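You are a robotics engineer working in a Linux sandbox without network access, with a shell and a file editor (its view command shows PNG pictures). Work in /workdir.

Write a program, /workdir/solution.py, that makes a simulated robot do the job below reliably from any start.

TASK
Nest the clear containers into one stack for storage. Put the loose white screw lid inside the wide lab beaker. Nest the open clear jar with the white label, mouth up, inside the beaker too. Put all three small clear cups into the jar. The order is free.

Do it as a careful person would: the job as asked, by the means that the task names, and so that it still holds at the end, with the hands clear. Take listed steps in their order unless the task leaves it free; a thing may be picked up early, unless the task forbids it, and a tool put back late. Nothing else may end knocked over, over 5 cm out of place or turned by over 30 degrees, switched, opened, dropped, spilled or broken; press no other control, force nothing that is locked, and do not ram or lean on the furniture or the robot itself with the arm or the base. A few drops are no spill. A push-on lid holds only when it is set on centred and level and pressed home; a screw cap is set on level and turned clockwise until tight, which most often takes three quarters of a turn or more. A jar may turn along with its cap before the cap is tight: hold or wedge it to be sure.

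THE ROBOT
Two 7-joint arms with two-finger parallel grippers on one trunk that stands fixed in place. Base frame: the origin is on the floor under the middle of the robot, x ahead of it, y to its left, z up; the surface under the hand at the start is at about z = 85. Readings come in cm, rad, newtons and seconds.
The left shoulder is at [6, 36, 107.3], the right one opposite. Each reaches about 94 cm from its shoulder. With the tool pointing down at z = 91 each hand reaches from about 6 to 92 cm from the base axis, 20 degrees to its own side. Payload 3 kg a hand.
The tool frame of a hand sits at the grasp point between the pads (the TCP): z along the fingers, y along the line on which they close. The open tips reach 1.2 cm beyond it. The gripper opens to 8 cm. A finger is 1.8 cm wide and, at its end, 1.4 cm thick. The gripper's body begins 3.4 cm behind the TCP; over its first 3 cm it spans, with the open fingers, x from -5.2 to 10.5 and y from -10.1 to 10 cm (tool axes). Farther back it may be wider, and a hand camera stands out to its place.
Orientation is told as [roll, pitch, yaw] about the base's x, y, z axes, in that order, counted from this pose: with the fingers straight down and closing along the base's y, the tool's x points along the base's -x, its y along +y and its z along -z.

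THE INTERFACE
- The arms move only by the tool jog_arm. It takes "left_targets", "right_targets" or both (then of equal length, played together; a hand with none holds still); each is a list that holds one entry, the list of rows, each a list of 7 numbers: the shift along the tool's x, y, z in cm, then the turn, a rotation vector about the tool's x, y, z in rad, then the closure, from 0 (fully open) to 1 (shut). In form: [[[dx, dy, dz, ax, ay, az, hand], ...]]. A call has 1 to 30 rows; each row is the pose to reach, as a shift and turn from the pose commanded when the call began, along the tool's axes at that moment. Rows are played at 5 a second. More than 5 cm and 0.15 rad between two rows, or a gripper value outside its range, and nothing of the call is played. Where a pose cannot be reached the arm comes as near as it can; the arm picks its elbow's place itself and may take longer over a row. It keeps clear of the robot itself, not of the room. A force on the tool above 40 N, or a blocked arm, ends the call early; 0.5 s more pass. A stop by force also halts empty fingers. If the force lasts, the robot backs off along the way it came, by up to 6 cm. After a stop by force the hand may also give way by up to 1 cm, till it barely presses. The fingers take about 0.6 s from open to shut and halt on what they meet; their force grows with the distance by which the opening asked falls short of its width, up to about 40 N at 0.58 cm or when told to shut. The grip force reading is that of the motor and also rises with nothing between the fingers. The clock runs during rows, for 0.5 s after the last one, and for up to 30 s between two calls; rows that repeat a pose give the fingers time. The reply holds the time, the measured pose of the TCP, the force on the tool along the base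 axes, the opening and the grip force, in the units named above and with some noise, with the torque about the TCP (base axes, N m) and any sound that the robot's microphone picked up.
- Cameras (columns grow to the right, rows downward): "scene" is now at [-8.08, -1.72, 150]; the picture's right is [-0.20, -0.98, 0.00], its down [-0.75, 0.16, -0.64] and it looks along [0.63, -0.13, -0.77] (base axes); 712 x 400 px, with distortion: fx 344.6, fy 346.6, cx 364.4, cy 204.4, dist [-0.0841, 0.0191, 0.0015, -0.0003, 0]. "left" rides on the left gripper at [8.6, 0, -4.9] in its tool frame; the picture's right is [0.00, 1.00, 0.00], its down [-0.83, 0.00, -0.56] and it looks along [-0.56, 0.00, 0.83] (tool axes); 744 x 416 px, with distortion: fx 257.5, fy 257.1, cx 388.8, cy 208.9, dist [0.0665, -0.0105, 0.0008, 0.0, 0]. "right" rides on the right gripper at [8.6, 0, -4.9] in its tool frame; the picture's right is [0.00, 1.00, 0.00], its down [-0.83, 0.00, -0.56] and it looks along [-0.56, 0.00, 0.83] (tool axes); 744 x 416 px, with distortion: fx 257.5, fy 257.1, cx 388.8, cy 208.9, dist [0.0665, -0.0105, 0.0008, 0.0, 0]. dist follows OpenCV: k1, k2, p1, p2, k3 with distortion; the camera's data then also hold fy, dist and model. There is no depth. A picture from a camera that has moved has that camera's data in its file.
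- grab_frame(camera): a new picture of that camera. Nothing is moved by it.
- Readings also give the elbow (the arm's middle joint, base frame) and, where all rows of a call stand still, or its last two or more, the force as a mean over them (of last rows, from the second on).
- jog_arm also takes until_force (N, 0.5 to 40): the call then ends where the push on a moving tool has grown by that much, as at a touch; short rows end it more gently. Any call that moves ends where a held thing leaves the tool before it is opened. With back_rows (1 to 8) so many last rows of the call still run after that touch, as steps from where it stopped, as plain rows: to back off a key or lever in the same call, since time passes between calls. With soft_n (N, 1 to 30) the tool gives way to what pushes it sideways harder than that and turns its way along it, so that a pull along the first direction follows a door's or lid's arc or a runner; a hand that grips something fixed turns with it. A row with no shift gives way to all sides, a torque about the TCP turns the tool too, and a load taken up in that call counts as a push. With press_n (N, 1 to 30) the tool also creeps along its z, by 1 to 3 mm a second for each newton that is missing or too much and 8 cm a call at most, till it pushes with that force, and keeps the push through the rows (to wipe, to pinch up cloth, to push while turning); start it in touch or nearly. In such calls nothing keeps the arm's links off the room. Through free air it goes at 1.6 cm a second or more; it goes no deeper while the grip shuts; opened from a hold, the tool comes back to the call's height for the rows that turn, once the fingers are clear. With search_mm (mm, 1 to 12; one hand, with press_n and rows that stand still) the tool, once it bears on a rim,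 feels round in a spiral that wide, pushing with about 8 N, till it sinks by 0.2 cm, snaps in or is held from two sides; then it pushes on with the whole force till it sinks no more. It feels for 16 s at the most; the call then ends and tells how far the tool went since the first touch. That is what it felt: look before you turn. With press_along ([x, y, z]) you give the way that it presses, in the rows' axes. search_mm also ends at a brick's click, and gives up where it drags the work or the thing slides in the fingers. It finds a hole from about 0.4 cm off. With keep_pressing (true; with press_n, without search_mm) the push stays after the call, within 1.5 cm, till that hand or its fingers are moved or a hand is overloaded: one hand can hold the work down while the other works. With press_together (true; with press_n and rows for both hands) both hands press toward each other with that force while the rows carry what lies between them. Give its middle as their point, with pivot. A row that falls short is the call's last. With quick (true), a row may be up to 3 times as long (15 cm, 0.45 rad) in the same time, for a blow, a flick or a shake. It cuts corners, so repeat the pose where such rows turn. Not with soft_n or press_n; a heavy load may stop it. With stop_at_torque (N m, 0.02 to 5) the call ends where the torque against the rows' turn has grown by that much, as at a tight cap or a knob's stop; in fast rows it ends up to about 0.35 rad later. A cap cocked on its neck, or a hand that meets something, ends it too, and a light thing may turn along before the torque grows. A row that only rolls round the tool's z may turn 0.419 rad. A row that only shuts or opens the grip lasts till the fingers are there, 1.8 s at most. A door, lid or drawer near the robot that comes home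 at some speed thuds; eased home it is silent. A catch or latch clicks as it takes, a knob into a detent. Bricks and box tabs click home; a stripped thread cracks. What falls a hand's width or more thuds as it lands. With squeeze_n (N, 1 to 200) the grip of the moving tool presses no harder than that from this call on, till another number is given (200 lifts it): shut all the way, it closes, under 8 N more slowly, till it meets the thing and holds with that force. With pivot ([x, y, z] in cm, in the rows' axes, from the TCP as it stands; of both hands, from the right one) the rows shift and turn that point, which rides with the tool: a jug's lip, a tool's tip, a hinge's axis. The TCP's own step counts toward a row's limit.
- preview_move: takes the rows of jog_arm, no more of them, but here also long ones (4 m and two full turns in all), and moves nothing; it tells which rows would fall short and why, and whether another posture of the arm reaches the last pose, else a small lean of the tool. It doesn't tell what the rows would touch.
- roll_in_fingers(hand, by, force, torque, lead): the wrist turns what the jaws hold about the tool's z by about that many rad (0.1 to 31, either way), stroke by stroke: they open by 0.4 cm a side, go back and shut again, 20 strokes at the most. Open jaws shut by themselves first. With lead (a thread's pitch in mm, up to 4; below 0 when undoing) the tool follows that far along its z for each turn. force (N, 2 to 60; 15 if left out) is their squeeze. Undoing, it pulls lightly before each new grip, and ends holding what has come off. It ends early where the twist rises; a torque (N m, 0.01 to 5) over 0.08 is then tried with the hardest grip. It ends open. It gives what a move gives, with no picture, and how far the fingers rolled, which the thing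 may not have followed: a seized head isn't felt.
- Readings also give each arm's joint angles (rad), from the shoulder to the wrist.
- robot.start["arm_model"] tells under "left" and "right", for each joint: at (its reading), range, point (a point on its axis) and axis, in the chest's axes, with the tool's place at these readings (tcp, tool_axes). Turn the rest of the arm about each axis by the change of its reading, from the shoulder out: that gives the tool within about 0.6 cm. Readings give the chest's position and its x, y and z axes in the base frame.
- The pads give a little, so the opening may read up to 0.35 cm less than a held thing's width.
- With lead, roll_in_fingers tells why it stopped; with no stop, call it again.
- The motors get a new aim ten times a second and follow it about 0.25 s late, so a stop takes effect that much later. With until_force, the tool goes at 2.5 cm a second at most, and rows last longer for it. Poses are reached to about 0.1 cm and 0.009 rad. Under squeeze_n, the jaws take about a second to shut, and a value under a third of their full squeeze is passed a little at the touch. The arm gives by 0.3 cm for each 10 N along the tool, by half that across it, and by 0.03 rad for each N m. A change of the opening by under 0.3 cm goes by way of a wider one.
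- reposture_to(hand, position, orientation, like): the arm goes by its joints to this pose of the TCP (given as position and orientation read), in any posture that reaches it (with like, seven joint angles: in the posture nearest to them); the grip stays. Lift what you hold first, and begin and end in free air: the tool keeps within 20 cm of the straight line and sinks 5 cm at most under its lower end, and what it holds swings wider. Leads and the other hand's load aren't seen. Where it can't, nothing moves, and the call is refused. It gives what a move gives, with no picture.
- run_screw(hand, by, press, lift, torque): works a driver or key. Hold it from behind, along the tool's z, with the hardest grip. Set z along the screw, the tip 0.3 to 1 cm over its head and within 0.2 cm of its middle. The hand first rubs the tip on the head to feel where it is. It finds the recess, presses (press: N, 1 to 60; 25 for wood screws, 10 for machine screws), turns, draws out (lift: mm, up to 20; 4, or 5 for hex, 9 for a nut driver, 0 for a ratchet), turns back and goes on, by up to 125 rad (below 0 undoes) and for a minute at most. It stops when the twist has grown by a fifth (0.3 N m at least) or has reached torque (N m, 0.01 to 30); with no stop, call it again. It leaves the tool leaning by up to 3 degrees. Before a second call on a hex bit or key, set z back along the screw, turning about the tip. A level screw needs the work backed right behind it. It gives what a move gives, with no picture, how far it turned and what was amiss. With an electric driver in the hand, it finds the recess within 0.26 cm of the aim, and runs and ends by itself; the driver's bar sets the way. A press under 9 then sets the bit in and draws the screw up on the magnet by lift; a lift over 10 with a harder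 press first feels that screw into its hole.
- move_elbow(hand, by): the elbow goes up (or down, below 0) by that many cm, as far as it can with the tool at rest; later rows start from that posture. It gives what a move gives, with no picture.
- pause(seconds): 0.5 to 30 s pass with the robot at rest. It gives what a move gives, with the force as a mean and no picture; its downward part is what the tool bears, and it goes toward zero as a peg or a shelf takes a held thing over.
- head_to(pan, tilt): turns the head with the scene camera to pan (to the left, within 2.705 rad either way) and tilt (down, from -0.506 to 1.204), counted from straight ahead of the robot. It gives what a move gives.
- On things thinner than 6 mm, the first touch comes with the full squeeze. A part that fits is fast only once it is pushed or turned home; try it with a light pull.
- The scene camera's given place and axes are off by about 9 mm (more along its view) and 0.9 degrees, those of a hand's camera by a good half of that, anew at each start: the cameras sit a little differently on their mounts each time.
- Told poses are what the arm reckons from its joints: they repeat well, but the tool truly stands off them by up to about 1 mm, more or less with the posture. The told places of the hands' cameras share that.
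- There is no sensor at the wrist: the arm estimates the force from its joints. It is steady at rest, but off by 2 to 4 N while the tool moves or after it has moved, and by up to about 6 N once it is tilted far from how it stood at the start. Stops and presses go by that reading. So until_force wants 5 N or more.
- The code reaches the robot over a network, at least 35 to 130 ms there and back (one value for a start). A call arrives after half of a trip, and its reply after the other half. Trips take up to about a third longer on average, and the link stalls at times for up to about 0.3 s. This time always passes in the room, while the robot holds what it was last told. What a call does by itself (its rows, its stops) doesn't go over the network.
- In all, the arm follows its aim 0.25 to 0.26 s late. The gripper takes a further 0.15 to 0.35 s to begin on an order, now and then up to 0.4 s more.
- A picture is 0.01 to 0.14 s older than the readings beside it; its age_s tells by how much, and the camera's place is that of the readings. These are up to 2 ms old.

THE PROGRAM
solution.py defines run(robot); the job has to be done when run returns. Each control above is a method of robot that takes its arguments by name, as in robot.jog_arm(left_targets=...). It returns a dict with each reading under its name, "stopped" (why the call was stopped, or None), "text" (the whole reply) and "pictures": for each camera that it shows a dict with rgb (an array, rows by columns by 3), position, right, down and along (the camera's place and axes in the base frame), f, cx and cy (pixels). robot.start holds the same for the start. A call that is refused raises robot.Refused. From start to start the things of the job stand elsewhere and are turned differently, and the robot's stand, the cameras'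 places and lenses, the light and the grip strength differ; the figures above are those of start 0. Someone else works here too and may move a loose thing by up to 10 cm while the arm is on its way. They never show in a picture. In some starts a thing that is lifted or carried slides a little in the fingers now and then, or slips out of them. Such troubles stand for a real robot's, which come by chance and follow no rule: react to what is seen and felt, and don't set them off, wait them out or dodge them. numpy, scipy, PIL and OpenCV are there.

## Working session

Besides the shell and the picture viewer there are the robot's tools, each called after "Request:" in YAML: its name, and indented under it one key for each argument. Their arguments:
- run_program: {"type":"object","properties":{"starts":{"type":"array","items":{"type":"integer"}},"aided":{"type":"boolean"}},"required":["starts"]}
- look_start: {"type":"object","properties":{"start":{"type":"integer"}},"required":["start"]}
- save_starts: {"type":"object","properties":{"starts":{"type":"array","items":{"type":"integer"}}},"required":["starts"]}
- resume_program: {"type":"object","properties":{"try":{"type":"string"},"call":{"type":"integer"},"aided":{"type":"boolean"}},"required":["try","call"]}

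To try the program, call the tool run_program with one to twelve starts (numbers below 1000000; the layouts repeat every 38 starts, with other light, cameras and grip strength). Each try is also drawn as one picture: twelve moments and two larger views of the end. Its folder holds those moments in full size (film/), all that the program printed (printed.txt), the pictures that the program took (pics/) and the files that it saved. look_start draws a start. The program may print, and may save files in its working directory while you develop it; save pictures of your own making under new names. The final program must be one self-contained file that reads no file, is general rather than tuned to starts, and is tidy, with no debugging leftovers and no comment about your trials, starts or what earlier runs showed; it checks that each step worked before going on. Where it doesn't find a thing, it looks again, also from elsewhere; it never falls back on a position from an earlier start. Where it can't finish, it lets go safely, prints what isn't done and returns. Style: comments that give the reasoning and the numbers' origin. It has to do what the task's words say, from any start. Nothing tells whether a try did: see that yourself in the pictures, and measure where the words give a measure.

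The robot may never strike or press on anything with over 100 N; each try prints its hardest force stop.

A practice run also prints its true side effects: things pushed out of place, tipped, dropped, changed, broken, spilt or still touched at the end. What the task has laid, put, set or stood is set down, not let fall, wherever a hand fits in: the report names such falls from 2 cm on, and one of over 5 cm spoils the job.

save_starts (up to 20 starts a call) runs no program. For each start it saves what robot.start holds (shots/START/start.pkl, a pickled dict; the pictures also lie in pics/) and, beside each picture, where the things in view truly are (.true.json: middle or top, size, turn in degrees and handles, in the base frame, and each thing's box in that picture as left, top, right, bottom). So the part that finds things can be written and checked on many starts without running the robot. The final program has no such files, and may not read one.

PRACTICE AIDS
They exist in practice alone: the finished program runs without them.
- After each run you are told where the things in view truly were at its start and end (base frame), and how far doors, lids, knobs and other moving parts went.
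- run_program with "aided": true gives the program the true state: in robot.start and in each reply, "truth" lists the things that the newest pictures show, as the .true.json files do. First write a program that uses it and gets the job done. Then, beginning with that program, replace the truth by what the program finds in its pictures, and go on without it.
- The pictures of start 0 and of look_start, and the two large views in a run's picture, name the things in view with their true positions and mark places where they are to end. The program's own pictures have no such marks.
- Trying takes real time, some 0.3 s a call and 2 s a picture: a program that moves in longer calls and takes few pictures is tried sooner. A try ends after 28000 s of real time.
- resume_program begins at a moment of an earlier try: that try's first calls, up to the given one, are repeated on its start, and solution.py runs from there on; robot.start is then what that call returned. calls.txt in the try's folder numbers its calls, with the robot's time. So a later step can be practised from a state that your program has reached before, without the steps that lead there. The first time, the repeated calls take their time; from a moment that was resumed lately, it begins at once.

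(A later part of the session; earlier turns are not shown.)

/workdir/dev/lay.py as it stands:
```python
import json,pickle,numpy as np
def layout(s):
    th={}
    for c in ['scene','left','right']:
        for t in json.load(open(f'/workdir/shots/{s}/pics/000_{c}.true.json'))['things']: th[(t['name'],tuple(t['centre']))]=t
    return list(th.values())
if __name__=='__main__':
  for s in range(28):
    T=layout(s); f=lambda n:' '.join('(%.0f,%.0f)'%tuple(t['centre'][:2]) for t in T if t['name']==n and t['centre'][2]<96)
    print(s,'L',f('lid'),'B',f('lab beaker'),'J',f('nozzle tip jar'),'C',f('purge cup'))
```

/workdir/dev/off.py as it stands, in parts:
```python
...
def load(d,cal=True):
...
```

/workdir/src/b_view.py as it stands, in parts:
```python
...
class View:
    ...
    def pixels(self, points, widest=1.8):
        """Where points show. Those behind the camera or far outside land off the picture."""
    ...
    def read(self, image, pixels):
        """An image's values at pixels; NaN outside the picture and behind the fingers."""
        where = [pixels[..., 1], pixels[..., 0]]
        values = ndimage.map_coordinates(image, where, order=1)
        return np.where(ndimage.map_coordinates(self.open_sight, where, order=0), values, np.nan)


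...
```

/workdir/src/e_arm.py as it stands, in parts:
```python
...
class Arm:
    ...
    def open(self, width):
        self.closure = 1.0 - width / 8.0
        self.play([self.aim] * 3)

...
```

View /workdir/v/a.png

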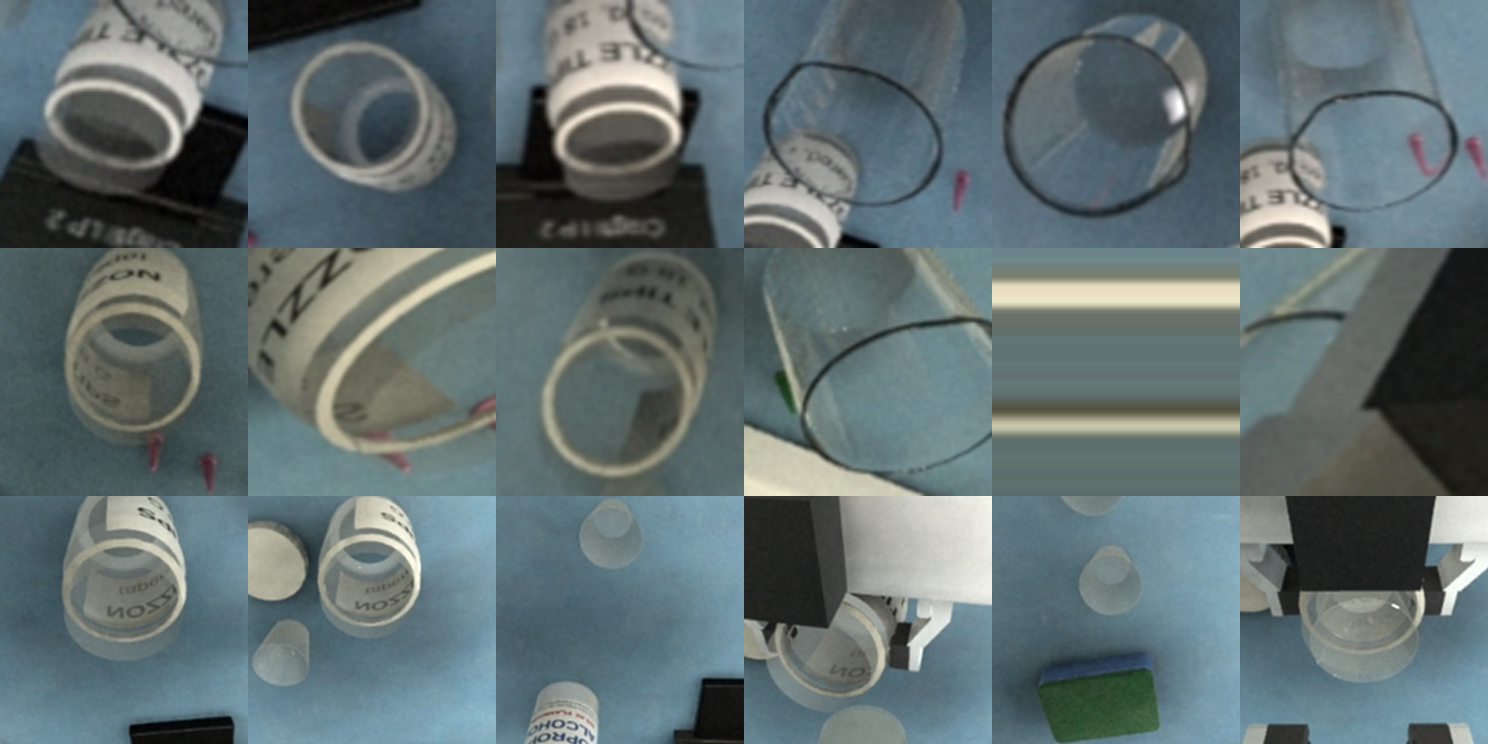

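```bash
cd /workdir; ls; ls src dev; cat src/a_head.py src/b_view.py src/e_arm.py
```

```text
dev
pics
runs
shots
solution.py
src
start0
tools_list.py
v
dev:
aid.py
base.py
base2.py
cam.py
e1.py
e10.py
e11.py
e12.py
e13.py
e14.py
e15.py
e16.py
e17.py
e18.py
e19.py
e2.py
e20.py
e21.py
e22.py
e23.py
e24.py
e25.py
e26.py
e27.py
e28.py
e29.py
e3.py
e30.py
e31.py
e32.py
e33.py
e34.py
e35.py
e36.py
e37.py
e38.py
e39.py
e4.py
e40.py
e41.py
e5.py
e6.py
e7.py
e8.py
e9.py
kin.py
lay.py
lean.py
lean2.py
mont.py
off.py
t1.py
t2.py
t3.py
two.py

src:
a_head.py
b_view.py
e_arm.py
"""Nest the clear containers: lid into the beaker, three cups into the jar, jar into the beaker.

Lengths are in cm and angles in rad, in the base frame unless said otherwise.
"""
import itertools
from dataclasses import dataclass, field, replace

import cv2
import numpy as np
from scipy import ndimage, optimize
from scipy.spatial.transform import Rotation

BENCH = 85.0                                  # height of the bench top, from the task
UP = np.array([0.0, 0.0, 1.0])
DOWN = np.diag([-1.0, 1.0, -1.0])             # tool axes at orientation zero, from the task
deg = np.radians


class Trouble(Exception):
    """A step did not work out; a fresh look and another try may help."""


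# ---------------------------------------------------------------- geometry

def turn(vector):
    return Rotation.from_rotvec(vector).as_matrix()


def unit(vector):
    return vector / np.linalg.norm(vector, axis=-1, keepdims=True)


def wrap(angle, period=2 * np.pi):
    return (angle + period / 2) % period - period / 2


def heading(angle):
    return np.array([np.cos(angle), np.sin(angle)])


def apart(a, b):
    """Distance over the bench, without the height."""
    return np.linalg.norm(np.asarray(a)[..., :2] - np.asarray(b)[..., :2], axis=-1)


def leaning(lean):
    """The turn that swings 'straight down' toward lean (x, y) by the length of lean."""
    return turn([lean[1], -lean[0], 0.0])


def tool_axes(spin=0.0, lean=(0.0, 0.0)):
    """Fingers down, spun about the vertical, then leaned."""
    return leaning(lean) @ turn(spin * UP) @ DOWN


def spin_and_lean(axes):
    """The inverse of tool_axes."""
    fingers = axes[:, 2]
    lean = np.arccos(np.clip(-fingers[2], -1, 1)) * heading(np.arctan2(fingers[1], fingers[0]))
    flat = leaning(lean).T @ axes @ DOWN
    return np.arctan2(flat[1, 0], flat[0, 0]), lean


# ---------------------------------------------------------------- pictures

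@dataclass
class Camera:
    """What is learned about one hand camera: how it really sits, and how it sees the mat."""
    error: np.ndarray = field(default_factory=lambda: np.zeros(6))  # shift and turn, in its own axes
    mat: np.ndarray = None                                          # the mat's log(R/G), log(B/G)


class View:
    """One picture of a hand camera, with its geometry."""

    def __init__(self, picture, camera, tcp, tool, opening):
        self.camera, self.rgb = camera, picture["rgb"]
        self.lens = np.array([[picture["f"], 0, picture["cx"]], [0, picture["fy"], picture["cy"]], [0, 0, 1]])
        self.distortion = np.array(picture["dist"], float)
        axes = Rotation.from_matrix(np.array([picture[key] for key in ("right", "down", "along")]).T)
        self.told = np.array(picture["position"], float), axes.as_matrix()
        self.place()
        # The hand's own fingers, drawn a little fat, hide part of the picture.
        self.open_sight = np.ones(self.rgb.shape[:2], np.uint8)
        for side in (-1, 1):
            corners = [(x * half, side * (opening / 2 + y), z)
                       for z, half, back in ((1.5, 1.2, 1.8), (-3.4, 1.5, 3.2))
                       for x in (-1, 1) for y in (-0.3, back)]
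            outline = cv2.convexHull(self.pixels(tcp + np.array(corners) @ tool.T, 3.0).astype(np.int32))
            cv2.fillConvexPoly(self.open_sight, outline, 0)
        light = np.log(cv2.GaussianBlur(self.rgb.astype(np.float32), (0, 0), 0.8) + 2.0)
        self.brightness = light.mean(axis=2)
        self.colour = light[..., [0, 2]] - light[..., [1]]

    def place(self):
        position, axes = self.told
        self.position = position + axes @ self.camera.error[:3]
        self.axes = axes @ turn(self.camera.error[3:])

    def pixels(self, points, widest=1.8):
        """Where points show. Those behind the camera or far outside land off the picture."""
        local = (points - self.position) @ self.axes
        depth = np.maximum(local[..., 2], 1e-3)
        x, y = (np.clip(local[..., i] / depth, -widest, widest) for i in (0, 1))
        k1, k2, p1, p2, k3 = self.distortion
        square = x * x + y * y
        held = np.minimum(square, 3.5)  # the polynomial holds only out to the picture's corners
        radial = 1 + held * (k1 + held * (k2 + held * k3))
        u = x * radial + 2 * p1 * x * y + p2 * (square + 2 * x * x)
        v = y * radial + 2 * p2 * x * y + p1 * (square + 2 * y * y)
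        return np.stack([self.lens[0, 0] * u + self.lens[0, 2], self.lens[1, 1] * v + self.lens[1, 2]], -1)

    def own_rays(self, pixels):
        """Directions of pixels in the camera's own axes."""
        flat = cv2.undistortPointsIter(np.asarray(pixels, float).reshape(-1, 1, 2), self.lens, self.distortion,
                                       None, None, (cv2.TERM_CRITERIA_COUNT, 20, 0))[:, 0]
        return unit(np.column_stack([flat, np.ones(len(flat))]))

    def read(self, image, pixels):
        """An image's values at pixels; NaN outside the picture and behind the fingers."""
        where = [pixels[..., 1], pixels[..., 0]]
        values = ndimage.map_coordinates(image, where, order=1)
        return np.where(ndimage.map_coordinates(self.open_sight, where, order=0), values, np.nan)


def calibrate(camera, views):
    """Find how the camera sits on its mount: the two rays to any spot seen twice have to meet.

    The told place is off by up to 1.5 cm, while a cup has to be set into the jar's neck to 0.15 cm.
    """
    sift, matcher = cv2.SIFT_create(contrastThreshold=0.015, enable_precise_upscale=True), cv2.BFMatcher()
    spots = []
    for view in views:
        keys, looks = sift.detectAndCompute(cv2.cvtColor(view.rgb, cv2.COLOR_RGB2GRAY), view.open_sight)
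        spots.append((view.own_rays([key.pt for key in keys]), looks))
    pairs = []
    for i, j in itertools.combinations(range(len(views)), 2):
        found = [(best.queryIdx, best.trainIdx) for best, other in matcher.knnMatch(spots[i][1], spots[j][1], k=2)
                 if best.distance < 0.8 * other.distance]
        if found:
            first, second = np.array(found).T
            pairs.append((views[i], views[j], spots[i][0][first], spots[j][0][second]))

    def misses(error):
        camera.error = error
        for view in views:
            view.place()
        angles = []
        for one, two, rays_one, rays_two in pairs:
            base = unit(two.position - one.position)
            a, b = rays_one @ one.axes.T, rays_two @ two.axes.T
            spread = np.sqrt(2.01 - (a @ base) ** 2 - (b @ base) ** 2)
            angles.append(np.cross(a, b) @ base / spread)
        return np.concatenate(angles) * views[0].lens[0, 0]

    # False matches lose their say as the scale (in pixels) shrinks.
    for scale in (6.0, 2.0, 0.7):
        fit = optimize.least_squares(misses, camera.error, loss="cauchy", f_scale=scale,
                                     x_scale=[1, 1, 1, 0.02, 0.02, 0.02])
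        camera.error = fit.x
    return int((np.abs(misses(fit.x)) < 1.0).sum())


# ---------------------------------------------------------------- one arm

class Arm:
    """Absolute moves, grips and pictures for one arm, on top of the relative rows of jog_arm."""

    def __init__(self, robot, side):
        self.robot, self.side = robot, side
        self.sign = 1 if side == "left" else -1
        self.shoulder = np.array([6.0, 36.0 * self.sign, 107.3])
        self.camera = Camera()
        self.closure = 0.0
        self.read(robot.start)
        self.aim = self.position, self.axes

    def read(self, reply):
        self.position = np.array(reply[self.side + "_position"])
        self.axes = Rotation.from_euler("xyz", reply[self.side + "_orientation"]).as_matrix() @ DOWN
        self.width = reply[self.side + "_grip_width"]
        self.force = np.array(reply[self.side + "_wrist_force"])

    def play(self, poses, **options):
        """Run through (position, axes) poses. Returns why it ended early, or None."""
        for first in range(0, len(poses), 30):
            batch = poses[first:first + 30]
            origin, base = self.aim
            rows = [[*(base.T @ (position - origin)).tolist(),
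                     *Rotation.from_matrix(base.T @ axes).as_rotvec().tolist(), self.closure]
                    for position, axes in batch]
            reply = self.robot.jog_arm(**{self.side + "_targets": [rows]}, **options)
            self.read(reply)
            self.aim = batch[-1]
            # Rows count from the commanded pose, which falls back to the measured one at any stop.
            why = reply["stopped"]
            if not why and (self.side + " hand out of reach" in reply["text"]
                            or np.linalg.norm(self.position - self.aim[0]) > 1.5):
                why = "out of reach"
            if why:
                self.aim = self.position, self.axes
                return why
        return None

    def unwound(self, spin, position):
        """The spin in the turn of the wrist that is open to it; the last joint is centred 45 degrees outward."""
        way = position - self.shoulder
        centre = np.arctan2(way[1], way[0]) - self.sign * deg(45)
        return centre + wrap(spin - centre), wrap(spin - centre)

    def line(self, start, end, step=4.0):
        """Poses along a straight line; spin and lean change evenly, so the wrist never winds the wrong way."""
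        ends = []
        for position, axes in (start, end):
            spin, lean = spin_and_lean(axes)
            ends.append(np.array([*position, self.unwound(spin, position)[0], *lean]))
        change = ends[1] - ends[0]
        angle = abs(change[3]) + np.linalg.norm(change[4:])
        count = int(np.ceil(max(np.linalg.norm(change[:3]) / step, angle / 0.14, 1)))
        states = [ends[0] + change * (i + 1) / count for i in range(count)]
        return [(state[:3], tool_axes(state[3], state[4:])) for state in states]

    def try_move(self, position, axes=None, step=4.0, **options):
        goal = np.array(position, float), self.aim[1] if axes is None else axes
        return self.play(self.line(self.aim, goal, step), **options)

    def move(self, position, axes=None, step=4.0, **options):
        why = self.try_move(position, axes, step, **options)
        if why:
            raise Trouble(f"the {self.side} hand stopped: {why}")

    def move_exactly(self, position, axes=None, step=4.0):
        """Move, then take out the tenth of a cm or so by which the joints fall short."""
        self.move(position, axes, step)
        for _ in range(3):
            miss = position - self.position
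            if np.abs(miss).max() < 0.05:
                break
            self.move(self.aim[0] + 0.8 * miss)

    def open(self, width):
        self.closure = 1.0 - width / 8.0
        self.play([self.aim] * 3)

    def shut(self, squeeze):
        self.closure = 1.0
        self.play([self.aim] * 3, squeeze_n=squeeze)
        return self.width

    def look(self):
        self.play([self.aim])  # the arm follows 0.25 s late and the picture is up to 0.14 s old
        picture = self.robot.grab_frame(camera=self.side)["pictures"][self.side]
        return View(picture, self.camera, self.position, self.axes, self.width)
```

```bash
cd /workdir; cat dev/off.py dev/e41.py dev/t1.py; echo ------; cat dev/base2.py dev/two.py dev/lean2.py dev/e38.py
```

```text
import pickle,glob,sys,time,os
os.chdir('/workdir')
for f in sorted(glob.glob('src/[a-f]_*.py')): exec(compile(open(f).read(),f,'exec'))
def load(d,cal=True):
    V=pickle.load(open(d+'/views.pkl','rb')); cams={'left':Camera(),'right':Camera()}
    views=[View(p,cams[h],*pose) for h,p,t,pose in V]; T={}
    for h,p,t,pose in V:
        for k in t: T[(k['name'],tuple(k['centre']))]=k
    if cal:
        if os.path.exists(d+'/cal.pkl'):
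            for h,e in pickle.load(open(d+'/cal.pkl','rb')).items(): cams[h].error=e
            for v in views: v.place()
        else:
            for h in cams: calibrate(cams[h],[v for v in views if v.camera is cams[h]])
            pickle.dump({h:c.error for h,c in cams.items()},open(d+'/cal.pkl','wb'))
    return cams,views,list(T.values())
import pickle
class Camera: pass
SURVEY=[(64,32,112,-20,0,0),(66,14,110,25,8,0),(64,-4,112,-10,15,-10),(74,22,113,-90,15,8),(76,27,114,-165,30,0),(76,4,114,-195,30,-12)]
def run(robot):
    A=[Arm(robot,s) for s in('left','right')]; out=[]
    for a in A: a.move([45,a.sign*38,120],DOWN)
    for a in A:
        for x,y,z,sp,lx,ly in SURVEY:
            a.move([x,a.sign*y,z],tool_axes(a.sign*deg(sp),deg([lx,a.sign*ly]))); a.play([a.aim])
            r=robot.grab_frame(camera=a.side); out.append((a.side,r['pictures'][a.side],r['truth'],(a.position,a.axes,a.width)))
        a.move([45,a.sign*38,120],DOWN)
    pickle.dump(out,open('views.pkl','wb'))
exec(open('/workdir/dev/off.py').read())
def lidfit(v,c):
    a=np.linspace(0,2*np.pi,48,endpoint=False); d=np.stack([np.cos(a),np.sin(a),0*a],1); r=np.linspace(1.5,3.8,93)
    P=np.array([c[0],c[1],86.5])+d[:,None]*r[:,None]; s=v.read(v.brightness,v.pixels(P))
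    if np.isnan(s).any(): return None
    g=-np.gradient(s,axis=1); k=g.argmax(1); rr=r[k]
    f=optimize.least_squares(lambda q:np.linalg.norm(d[:,:2]*rr[:,None]-q[:2],axis=1)-q[2],[0,0,2.6],loss='cauchy',f_scale=.05)
    return f.x
for d in sorted(glob.glob('runs/048*')):
    cams,views,T=load(d,False); L=[t for t in T if t['name']=='lid' and t['centre'][2]<90][0]['centre']
    for h,c in cams.items():
        vs=[v for v in views if v.camera is c]; t=time.time(); n=calibrate(c,vs)
        print(d[-7:],h,n,np.round(c.error[:3],2),np.round(np.degrees(c.error[3:]),2),'%.1fs'%(time.time()-t),' '.join('%+.2f%+.2f/%.2f'%tuple(x) for x in (lidfit(v,L) for v in vs) if x is not None))
------
import numpy as np, pickle, time
from scipy.spatial.transform import Rotation as Rot
R0=np.diag([-1.,1,-1])
def ori2R(o): return Rot.from_euler('xyz',o).as_matrix()@R0
def toolR(yaw=0,tilt=0,spin=0):
    return Rot.from_euler('z',yaw).as_matrix()@Rot.from_euler('y',-tilt).as_matrix()@Rot.from_euler('z',spin).as_matrix()@R0
class Bot:
    h='right'; rad=4; quiet=False
    def __init__(s,robot,grip=None):
        s.r=robot; s.last=robot.pause(seconds=.5); s.grip=grip or {'left':0.,'right':0.}; s.log=[]
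        s.cmd={h:s.pose(h) for h in('left','right')}
    def pose(s,h=None):
        h=h or s.h; return np.array(s.last[h+'_position']),ori2R(s.last[h+'_orientation'])
    def z(s): return s.pose()[0][2]
    def jog(s,rows,**k):
        h=s.h; s.last=s.r.jog_arm(**{h+'_targets':[rows]},**k)
        p,R=s.cmd[h]; s.cmd[h]=(p+R@rows[-1][:3],R@Rot.from_rotvec(rows[-1][3:6]).as_matrix())
        if s.last['stopped']: print('STOP',s.last['stopped'][:90]); s.cmd[h]=s.pose()
        elif np.linalg.norm(s.pose()[0]-s.cmd[h][0])>1.5 or Rot.from_matrix(s.pose()[1].T@s.cmd[h][1]).magnitude()>.1:
            print('SHORT',s.last['text'][-200:]); s.cmd[h]=s.pose()
        elif 'press_n' in k:
            p,R=s.cmd[h]; m=s.pose()[0]; f=np.array(s.last[h+'_wrist_force'])
            s.cmd[h]=(p+R[:,2]*((m-p)@R[:,2]-.03*f@R[:,2]),R)
        return s.last
    def move(s,p,R=None,g=None,step=3.5,astep=.12,**k):
        h=s.h; p0,Rc=s.cmd[h]
        if R is None: R=Rc
        if g is not None: s.grip[h]=g
        d=Rc.T@(np.array(p,float)-p0); rv=Rot.from_matrix(Rc.T@R).as_rotvec()
        n=int(min(30,max(1,np.ceil(np.linalg.norm(d)/step),np.ceil(np.linalg.norm(rv)/astep))))
        return s.jog([[*map(float,d*i/n),*map(float,rv*i/n),float(s.grip[h])] for i in range(1,n+1)],**k)
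    def go(s,p,R=None,tol=.045,**k):
        s.move(p,R,**k)
        for i in range(4):
            e=np.array(p)-s.pose()[0]
            if np.abs(e[:2]).max()<tol and abs(e[2])<.12: break
            s.move(s.cmd[s.h][0]+e*.8)
    def down(s,z,**k):
        return s.move(s.cmd[s.h][0]+[0,0,z-s.z()],**k)
    def hand(s,g,n=3,**k):
        s.grip[s.h]=g
        return s.jog([[0,0,0,0,0,0,float(g)]]*n,**k)
    def snap(s,c=None,tag=''):
        c=c or s.h; r=s.r.grab_frame(camera=c); s.last={**s.last,**r}
        s.log.append((tag,c,s.last)); return r
    def save(s): pickle.dump(s.log,open('log.pkl','wb'))
    def w(s): return s.last[s.h+'_grip_width']
    def f(s): return s.last[s.h+'_wrist_force']
    def pr(s,tag=''):
        r=s.snap(); P=s.pose()[0]
        T=sorted((t for t in r['truth'] if t['name'] in('purge cup','nozzle tip jar') and np.linalg.norm((P-t['centre'])[:2])<s.rad),key=lambda t:(t['name'],t['centre'][2]))
        if not T: return
        o=np.array(T[0]['centre'])*[1,1,0]
        print(tag,'z%.2f'%P[2],' | '.join('%s%+.0f%+.0f %.1f %s/%.0f'%(t['name'][0],*((t['centre']-o)[:2]*10),t['centre'][2],t.get('tilt'),t.get('yaw')) for t in T))
    def find(s,p,z=87,name='purge cup'):
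        T=[t for t in s.snap()['truth'] if t['name']==name]
        return min(T,key=lambda t:np.linalg.norm(np.array(t['centre'])-[*p,z]))
    def near(s,*a): return np.array(s.find(*a)['centre'][:2])
    def pick(s,p,z,R,sq=10,pre=0.2,name='purge cup',zc=87):
        for k in range(5):
            s.move([*p,z+6],R,g=pre); t=s.find(p,zc,name); q=np.array(t['centre'][:2])
            if t['tilt']>20: raise SystemExit('lying')
            if np.linalg.norm(q-p)>.5: p=q; continue
            p=q; s.go([*p,z+1.5],R); s.down(z); s.hand(1.,squeeze_n=sq)
            if s.w()>3: return p
            s.hand(pre)
RB=toolR(tilt=np.radians(80))
def rel(b,tag=''):
    T=b.snap('right')['truth']
    J=[t for t in T if t['name']=='nozzle tip jar']
    if not J: print(tag,'no jar'); return
    J=J[0]
    C=sorted(((np.array(t['centre'])-J['centre'],t) for t in T if t['name']=='purge cup' and np.linalg.norm((np.array(t['centre'])-J['centre'])[:2])<3),key=lambda e:e[0][2])
    print(tag,'A%.1f Jt%s'%(b.pose('right')[0][2],J.get('tilt')),'|'.join('%+.0f%+.0f %.1f t%s y%d'%(*(c[:2]*10),t['centre'][2],t.get('tilt'),(t['yaw']-J['yaw'])%36) for c,t in C))
    return C
def path(b,poses,**k):
    p0,Rc=b.cmd[b.h]
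    return b.jog([[*map(float,Rc.T@(p-p0)),*map(float,Rot.from_matrix(Rc.T@R).as_rotvec()),float(b.grip[b.h])] for p,R in poses],**k)
def wobble(b,J,z,zend,amp=.11,feed=.15,fmax=5,n=8,zp=93.2,maxrev=25,R=None,twist=0,show=1):
    R=toolR() if R is None else R
    f0=b.f()[2]; a0=0
    for rev in range(maxrev):
        dz=feed if b.f()[2]-f0<fmax else 0; P=[]
        for i in range(1,n+1):
            a=2*np.pi*i/n; m=amp*min(1,rev+i/n); G=Rot.from_rotvec([m*np.cos(a),m*np.sin(a),0]).as_matrix()@Rot.from_rotvec([0,0,twist*np.sin(rev+i/n)]).as_matrix()
            P.append((np.array([*J,zp])+G@[0,0,z-dz*i/n-zp],G@R))
        z-=dz; path(b,P)
        if rev%show==show-1: rel(b,'f%.0f'%(b.f()[2]-f0))
        if z<zend or b.last['stopped']: break
    path(b,[(np.array([*J,z]),R)]*2); rel(b,'end')
    return z
def lean(J,z,R,t,tw=0,zp=93.4,off=0):
    # bottom swings toward the tool's -x (away from the camera)
    G=Rot.from_rotvec(-t*R[:,1]).as_matrix(); Q=G@R@Rot.from_rotvec([0,0,tw]).as_matrix()
    return np.array([*J,zp])-off*R[:,0]+G@[0,0,z-zp],Q
def twist(b,J,z,zend,R,t=.15,amp=.14,feed=.15,fmax=2.5,maxrev=16,show=3):
    path(b,[lean(J,z,R,t*k/3) for k in(1,2,3)]); f0=b.f()[2]
    for rev in range(maxrev):
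        dz=feed if b.f()[2]-f0<fmax else -feed/2
        path(b,[lean(J,z-dz*i/8,R,t,amp*np.sin(i*np.pi/4)) for i in range(1,9)]); z-=dz
        if rev%show==show-1: rel(b,'f%.0f'%(b.f()[2]-f0))
        if z<zend or b.last['stopped']: break
    rel(b,'end'); return z
def inj(b,tag=''):
    T=b.snap()['truth']; P,Q=b.pose()
    J=[t for t in T if t['name']=='nozzle tip jar']
    if not J: print(tag,'no jar'); return
    J=J[0]; G=Q@R0
    C=sorted(((G.T@(np.array(t['centre'])-J['centre']),t) for t in T if t['name']=='purge cup' and np.linalg.norm(np.array(t['centre'])-J['centre'])<8),key=lambda e:e[0][2])
    print(tag,'|'.join('%+.0f%+.0f %.1f'%(*(c[:2]*10),c[2]+89.4) for c,t in C)); return [c[2]+89.4 for c,t in C]
def tumble(b,J,tilts=(55,70,85),turns=2):
    R=toolR(); b.move([*J,102],R,g=.1); J=b.near(J,89.4,'nozzle tip jar'); b.go([*J,98.5],R); b.down(94.0); b.hand(1.,squeeze_n=20); inj(b,'grip')
    P=np.array([62,-12,110.]); b.move([*J,106],R); b.move(P,R)
    for t in tilts:
        T=lambda s:toolR(tilt=np.radians(t),spin=s)
        b.move(P,T(0),astep=.14); inj(b,'t%d'%t)
        for k in range(turns):
            for s in(-1.6,0,1.6,0): b.move(P,T(s),astep=.4)
            inj(b,' roll')
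        b.move(P,R,astep=.14); c=inj(b,'up')
        if not c or c[-1]<90.6: break
    b.move([*J,106],R); b.move([*J,95],R); b.down(94.0,step=.3); b.hand(.1); b.down(103); rel(b,'down')
def rx(a): return Rot.from_rotvec([a,0,0]).as_matrix()
def rz(a): return Rot.from_rotvec([0,0,a]).as_matrix()
def rv(v): return Rot.from_rotvec(v).as_matrix()
class S: G=rx(np.radians(13))
def state(b,tag):
    T=b.snap('right')['truth']; J=[t for t in T if t['name']=='nozzle tip jar'][0]; G=S.G
    C=sorted(((G.T@(np.array(t['centre'])-J['centre'])+[0,0,89.4],t) for t in T if t['name']=='purge cup' and np.linalg.norm(np.array(t['centre'])-J['centre'])<9 and (t['centre'][2]>87.3)),key=lambda e:e[0][2])
    if tag: print(tag,'J%d/%d'%(J['tilt'],J['yaw']%30),'|'.join('%+.0f%+.0f %.1f t%s y%d'%(*(c[:2]*10),c[2],t['tilt'],t['yaw']%36) for c,t in C))
    return np.array(J['centre'])+G@[0,0,4.4],[c[2] for c,t in C]
def at(M,h,t=(-.11,0),tw=0,piv=0):
    Q=S.G@rv([*t,0]); return M-S.G@[0,0,piv]+Q@[0,0,h+piv],Q@rz(tw)@toolR()
def cone(b,M,h,hend,tw,feed=.15,amp=.11,fmax=4,n=25,stop=None,show=5):
    f0=b.f()[2]
    for rev in range(n):
        dz=feed if b.f()[2]-f0<fmax else 0
        path(b,[at(M,h-dz*i/8,amp*min(1,rev+i/8)*np.array([-np.cos(i*np.pi/4),np.sin(i*np.pi/4)]),tw,.6) for i in range(1,9)]); h-=dz
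        c=state(b,'f%.0f h%.1f'%(b.f()[2]-f0,h) if rev%show==show-1 else '')[1]
        if h<hend or b.last['stopped'] or (stop and stop(c)): break
    path(b,[at(M,h,(0,0),tw)]*2); state(b,'end%d h%.1f f%.0f'%(rev,h,b.f()[2]-f0)); return h
def wrap(a,p): return (a+p/2)%p-p/2
def setup(b,BETA,jy=15):
    R=toolR(); W=np.array([59.3,-1])
    b.h='left'; b.move([45,30,118],R)
    b.h='right'; J=np.array([64,3.]); Rj=toolR(yaw=np.radians(wrap(157-15,30)))
    a=b.pick(J,94.1,Rj,sq=20,pre=.1,name='nozzle tip jar',zc=89.4); Rj=toolR(yaw=np.radians(jy-15))
    b.move([*a,94.6]); b.go([*W,94.6],Rj); b.down(94.05,step=.3); b.hand(.1); b.down(104); J=b.near(W,89.4,'nozzle tip jar'); b.move([62,-22,108],R)
    b.h='left'; b.move([46,10,112],RB,astep=.14); b.move([48,J[1],92.5],RB); b.go([J[0]-4,J[1],91.2],RB); b.go([*J,90.5],RB,step=1)
    b.hand(1.,squeeze_n=25); E=np.array([J[0],J[1]-2.75,85]); p=b.cmd['left'][0]-E
    L=[(E+rx(BETA*k/5)@p-[0,0,.01*k],rx(BETA*k/5)@RB) for k in range(6)]; path(b,L[1:]); b.h='right'; S.G=rx(BETA)
    return J,L
def fetch(b,a,J):
    R=toolR(); b.move([*a,106],R,step=4.5); t=b.find(a); Rc=toolR(yaw=np.radians(wrap(t['yaw'],36)))
    a=b.pick(np.array(t['centre'][:2]),89.65,Rc,sq=12); b.move([*a,91]); b.move([66,-9,91],R); b.move([66,-9,103],R); b.move([*J,103],R)
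    return b.w()>3
D=1.5
def fetch(b,a,J):
    R=toolR(); b.move([*a,106],R,step=4.5); t=b.find(a); Rc=toolR(yaw=np.radians(wrap(t['yaw'],36)))
    a=b.pick(np.array(t['centre'][:2]),90.2-D,Rc,sq=15); b.move([*a,90]); b.move([66,-9,90],R); b.move([66,-9,102],R); b.move([*J,102],R)
    return b.w()>3
def run(robot):
    b=Bot(robot); rng=np.random.default_rng(int(robot.start['pictures']['scene']['rgb'].sum()))
    J,L=setup(b,np.radians(13)); top=0
    for i,a in enumerate(([68,-7],[65,-25],[59,-26])):
        if not fetch(b,a,J): break
        tw=np.radians(18+rng.uniform(-8,8))
        if i==2: b.h='left'; path(b,L[-2::-1]); b.h='right'; S.G=np.eye(3)
        t=(-.11*(i<2),0)
        M=state(b,'')[0]+[*rng.normal(0,.06,2),0]; h=max(4.6,top-93.8+2.6+3.7); b.move(*at(M,h+1,(t[0]/2,0),tw)); b.go(*at(M,h,(t[0]/2,0),tw)); b.snap(tag='above%d'%i)
        if b.w()<3: break
        b.move(*at(M,max(1.7,top-93.8+2.6+2.3),t,tw),step=.4); state(b,'pre%.0f'%np.degrees(tw))
        b.hand(.35); b.move(*at(M,4.6,t,tw)); top=state(b,'put')[1][-1]; b.move(*at(M,10,t,tw))
        if top>91.7 and i<2: break
    else:
        b.hand(1-2.6/8); h=top+2-93.8+1.5; b.move(*at(M,h,(0,0))); f0=b.f()[2]
        for k in range(14):
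            if b.f()[2]-f0<14: h-=.25
            path(b,[at(M+.06*np.array([np.cos(j*np.pi/2),np.sin(j*np.pi/2),0]),h,(0,0)) for j in range(4)])
            c=state(b,'f%.0f'%(b.f()[2]-f0) if k%3==2 else '')[1]
            if c[-1]<92.7: break
        b.move(*at(M,6,(0,0))); state(b,'end%d'%k)
    b.save()
```

```bash
cd /workdir; python3 dev/lay.py; cat dev/mont.py; ls runs/048_start15 shots/3 shots/3/pics; python3 - <<'E'
import json,glob
f=glob.glob('shots/3/pics/*scene*.true.json')[0]
for t in json.load(open(f)): print(t) if not isinstance(t,str) else print(t)
E
```

```text
0 L (66,-8) B (64,3) J (63,16) C (71,13) (72,-24) (73,-13)
1 L (71,2) B (74,16) J (80,-6) C (78,1) (89,-6) (89,4)
2 L (61,-8) B (63,4) J (67,14) C (74,1) (66,-22) (61,-39)
3 L (66,-8) B (66,24) J (66,12) C (74,-8) (77,5) (70,-22)
4 L (66,-8) B (74,1) J (73,-9) C (69,14) (70,-17) (85,-5)
5 L (66,-3) B (72,22) J (82,7) C (74,-2) (73,-23) (62,5)
6 L (71,2) B (83,4) J (76,33) C (77,20) (94,-28) (70,-13)
7 L (61,-8) B (75,-7) J (66,11) C (58,6) (63,-30) (79,-35)
8 L (71,2) B (72,20) J (89,-6) C (77,-1) (89,2) (76,-12)
9 L (66,2) B (75,14) J (77,2) C (68,22) (85,-29) (73,-20)
10 L (61,2) B (68,32) J (70,12) C (75,4) (79,-25) (57,-18)
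11 L (61,-8) B (65,20) J (77,7) C (58,0) (85,-22) (71,-5)
12 L (71,-3) B (76,10) J (68,22) C (78,-1) (77,-19) (70,-15)
13 L (61,2) B (72,10) J (58,20) C (69,20) (65,-24) (76,-2)
14 L (66,-8) B (80,3) J (70,14) C (81,-10) (89,-30) (70,-23)
15 L (71,-3) B (76,11) J (87,9) C (86,2) (81,-33) (89,-12)
16 L (66,-8) B (72,6) J (71,15) C (79,-5) (84,-15) (66,-20)
17 L (71,-8) B (73,9) J (77,18) C (78,-7) (71,-36) (71,-22)
18 L (71,-3) B (74,20) J (85,8) C (83,-1) (71,-31) (77,-12)
19 L (61,-8) B (60,13) J (64,3) C (68,-7) (65,-25) (59,-26)
20 L (61,-3) B (61,19) J (69,-8) C (75,-2) (73,-30) (60,-23)
21 L (66,2) B (65,22) J (80,-3) C (72,8) (70,-15) (68,-24)
22 L (71,-8) B (74,1) J (69,16) C (85,-11) (74,-20) (73,-34)
23 L (71,-3) B (72,17) J (82,7) C (83,-1) (86,-10) (68,-26)
24 L (66,-3) B (68,23) J (81,8) C (78,-5) (70,-23) (76,-30)
25 L (61,-3) B (68,26) J (68,14) C (60,17) (72,-9) (58,-12)
26 L (71,-3) B (76,7) J (78,16) C (79,-1) (71,-26) (68,-34)
27 L (66,-3) B (64,28) J (76,8) C (63,7) (83,-4) (75,-12)
import cv2,numpy as np,glob,sys
d=sys.argv[1]; a=int(sys.argv[2]); n=int(sys.argv[3]); cols=int(sys.argv[4]) if len(sys.argv)>4 else 2
pat=sys.argv[5] if len(sys.argv)>5 else '*'
fs=sorted(f for f in glob.glob(d+'/pics/'+pat+'.png') if not f.split('/')[-1].startswith('000'))
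print(len(fs)); fs=fs[a:a+n] if a>=0 else fs[a:][:n]
W=1488//cols; H=W*416//744
ims=[]
for f in fs:
    im=cv2.resize(cv2.imread(f),(W,H),interpolation=cv2.INTER_AREA); cv2.putText(im,f.split('/')[-1],(3,14),0,.5,(0,255,255),1); ims.append(im)
while len(ims)%cols: ims.append(ims[0]*0)
cv2.imwrite('v/m.png',np.vstack([np.hstack(ims[i:i+cols]) for i in range(0,len(ims),cols)]))
runs/048_start15:
calls.txt
film
film.png
pics
printed.txt
solution.py
views.pkl

shots/3:
pics
start.pkl

shots/3/pics:
000_left.json
000_left.png
000_left.true.json
000_right.json
000_right.png
000_right.true.json
000_scene.json
000_scene.png
000_scene.true.json
time_s
things
```

```bash
cd /workdir; python3 - <<'E'
import pickle,numpy as np,cv2
V=pickle.load(open('runs/048_start15/views.pkl','rb'))
ims=[v[1]['rgb'] for v in V]
rows=[np.hstack(ims[i:i+2]) for i in range(0,6,2)]
cv2.imwrite('v/m.png',np.vstack(rows)[...,::-1])
E
```

```text
(no output)
```

View /workdir/v/m.png

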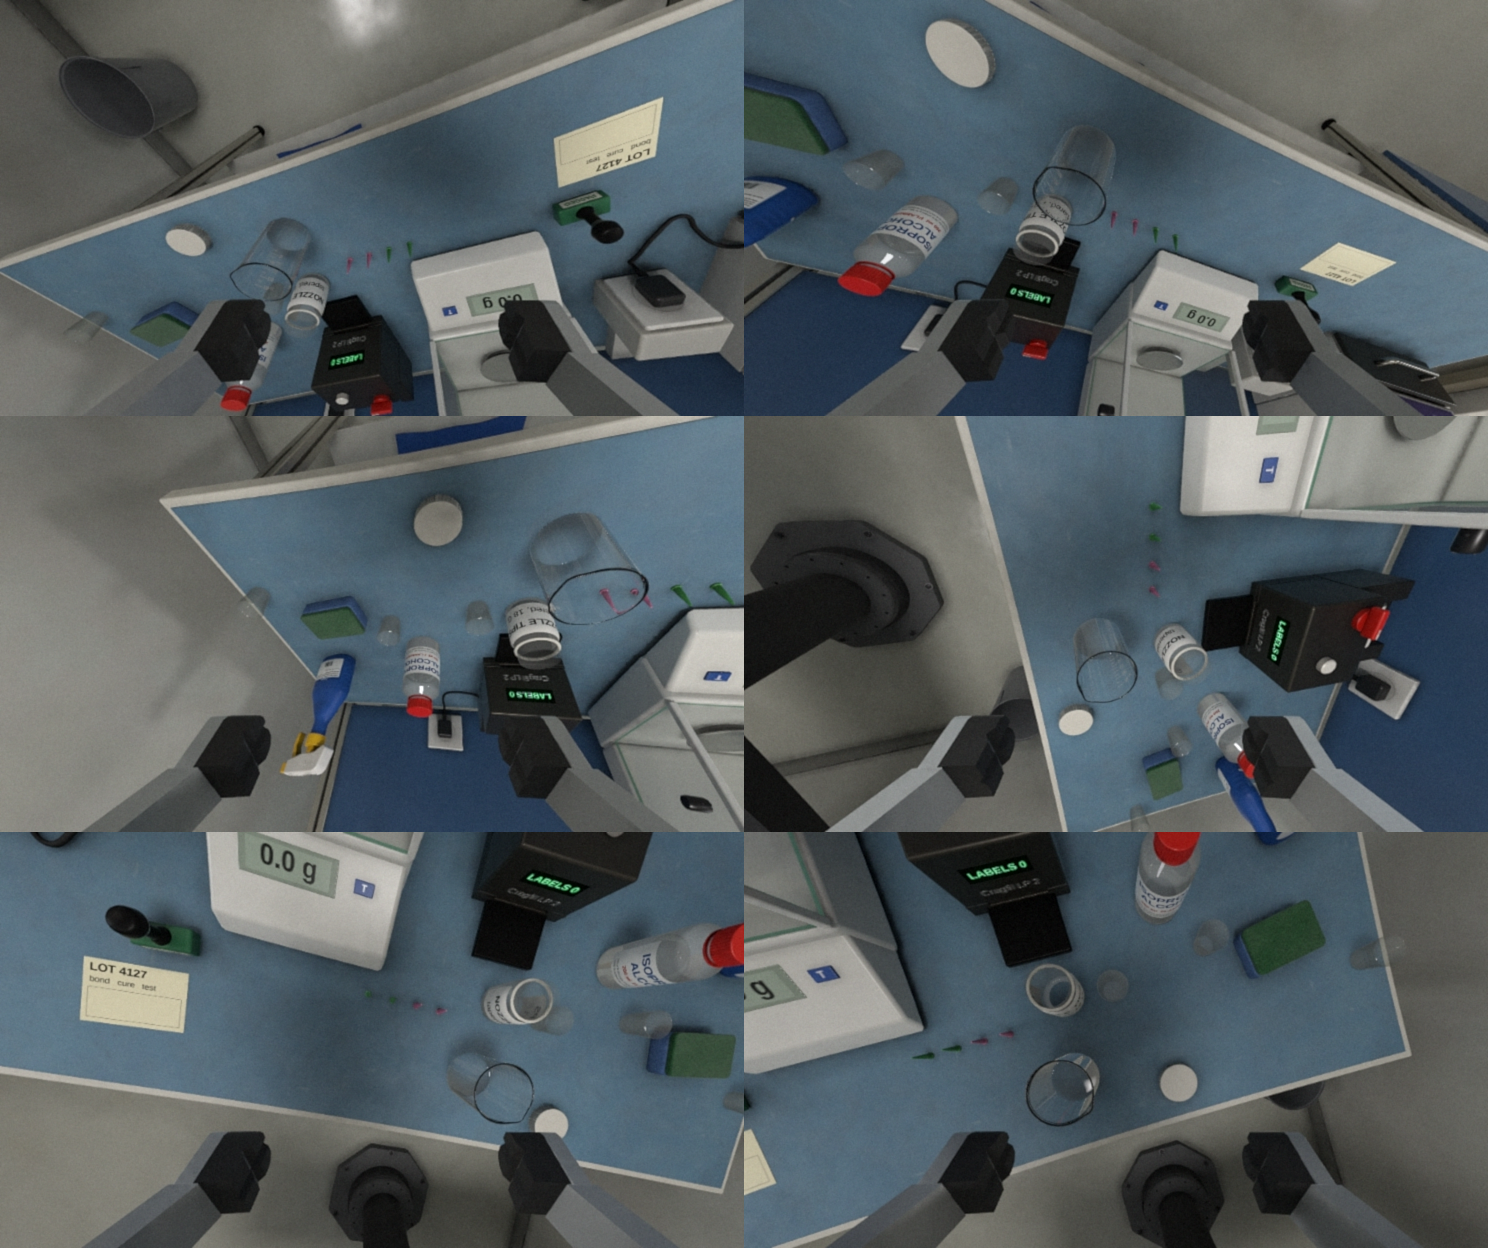

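```bash
cd /workdir; cat > dev/t4.py <<'E'
exec(open('/workdir/dev/off.py').read())
for d in sorted(glob.glob('runs/048*')):
    cams,views,T=load(d,False)
    X,Y=np.meshgrid(np.arange(68,84,.5),np.arange(-25,30,.5)); P=np.stack([X,Y,X*0+85],-1)
    o=[]
    for v in views:
        px=v.pixels(P); b=v.read(v.colour[...,1]-v.colour[...,0],px); g=v.read(-(v.colour[...,1]+v.colour[...,0])/2,px); l=v.read(v.brightness,px)
        k=np.isfinite(b)
        if k.sum()<100: o.append('-'); continue
        o.append('%.2f(%.2f %.2f) %.2f'%(np.median(b[k]),*np.percentile(b[k],[35,85]),np.median(g[k])))
    print(d[-7:],' | '.join(o[:6])); print('       ',' | '.join(o[6:]))
ims=[]
for d,i in (('runs/048_start15',2),('runs/048_start15',11),('runs/048_start6',8),('runs/048_start6',10),('runs/048_start2',2),('runs/048_start25',7)):
    cams,views,T=load(d,False); v=views[i]; b=cv2.GaussianBlur(v.colour[...,1]-v.colour[...,0],(0,0),.8)
    ims.append(cv2.applyColorMap(np.clip((b+.2)*255/.9,0,255).astype(np.uint8),cv2.COLORMAP_TURBO))
cv2.imwrite('v/m.png',np.vstack([np.hstack(ims[i:i+2]) for i in (0,2,4)]))
E
python3 dev/t4.py
```

```text
start15 0.37(0.35 0.39) 0.05 | 0.37(0.35 0.39) 0.05 | 0.36(0.35 0.39) 0.05 | 0.35(0.34 0.38) 0.05 | 0.35(0.33 0.38) 0.05 | 0.34(0.33 0.37) 0.05
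        0.26(0.24 0.29) 0.05 | 0.28(0.27 0.30) 0.05 | 0.28(0.27 0.31) 0.05 | 0.24(0.23 0.27) 0.04 | 0.23(0.22 0.26) 0.04 | 0.25(0.24 0.27) 0.04
_start2 0.36(0.35 0.39) 0.07 | 0.36(0.35 0.39) 0.07 | 0.36(0.35 0.39) 0.07 | 0.36(0.35 0.39) 0.07 | 0.35(0.34 0.38) 0.06 | 0.34(0.33 0.36) 0.06
        0.29(0.27 0.32) 0.07 | 0.32(0.30 0.35) 0.07 | 0.31(0.30 0.34) 0.07 | 0.28(0.26 0.31) 0.07 | 0.27(0.25 0.30) 0.06 | 0.28(0.27 0.31) 0.07
start25 0.25(0.23 0.28) 0.10 | 0.25(0.24 0.28) 0.10 | 0.25(0.24 0.28) 0.10 | 0.25(0.23 0.28) 0.10 | 0.23(0.22 0.27) 0.09 | 0.23(0.22 0.25) 0.09
        0.12(0.10 0.15) 0.08 | 0.14(0.12 0.17) 0.08 | 0.13(0.12 0.17) 0.08 | 0.11(0.09 0.14) 0.08 | 0.09(0.07 0.13) 0.07 | 0.10(0.09 0.13) 0.07
_start6 0.23(0.22 0.26) 0.07 | 0.24(0.22 0.26) 0.07 | 0.23(0.22 0.26) 0.07 | 0.23(0.21 0.25) 0.07 | 0.22(0.21 0.25) 0.07 | 0.21(0.20 0.23) 0.07
        0.26(0.25 0.28) 0.07 | 0.29(0.28 0.31) 0.08 | 0.29(0.28 0.31) 0.08 | 0.25(0.23 0.27) 0.07 | 0.23(0.22 0.26) 0.06 | 0.25(0.24 0.27) 0.07
```

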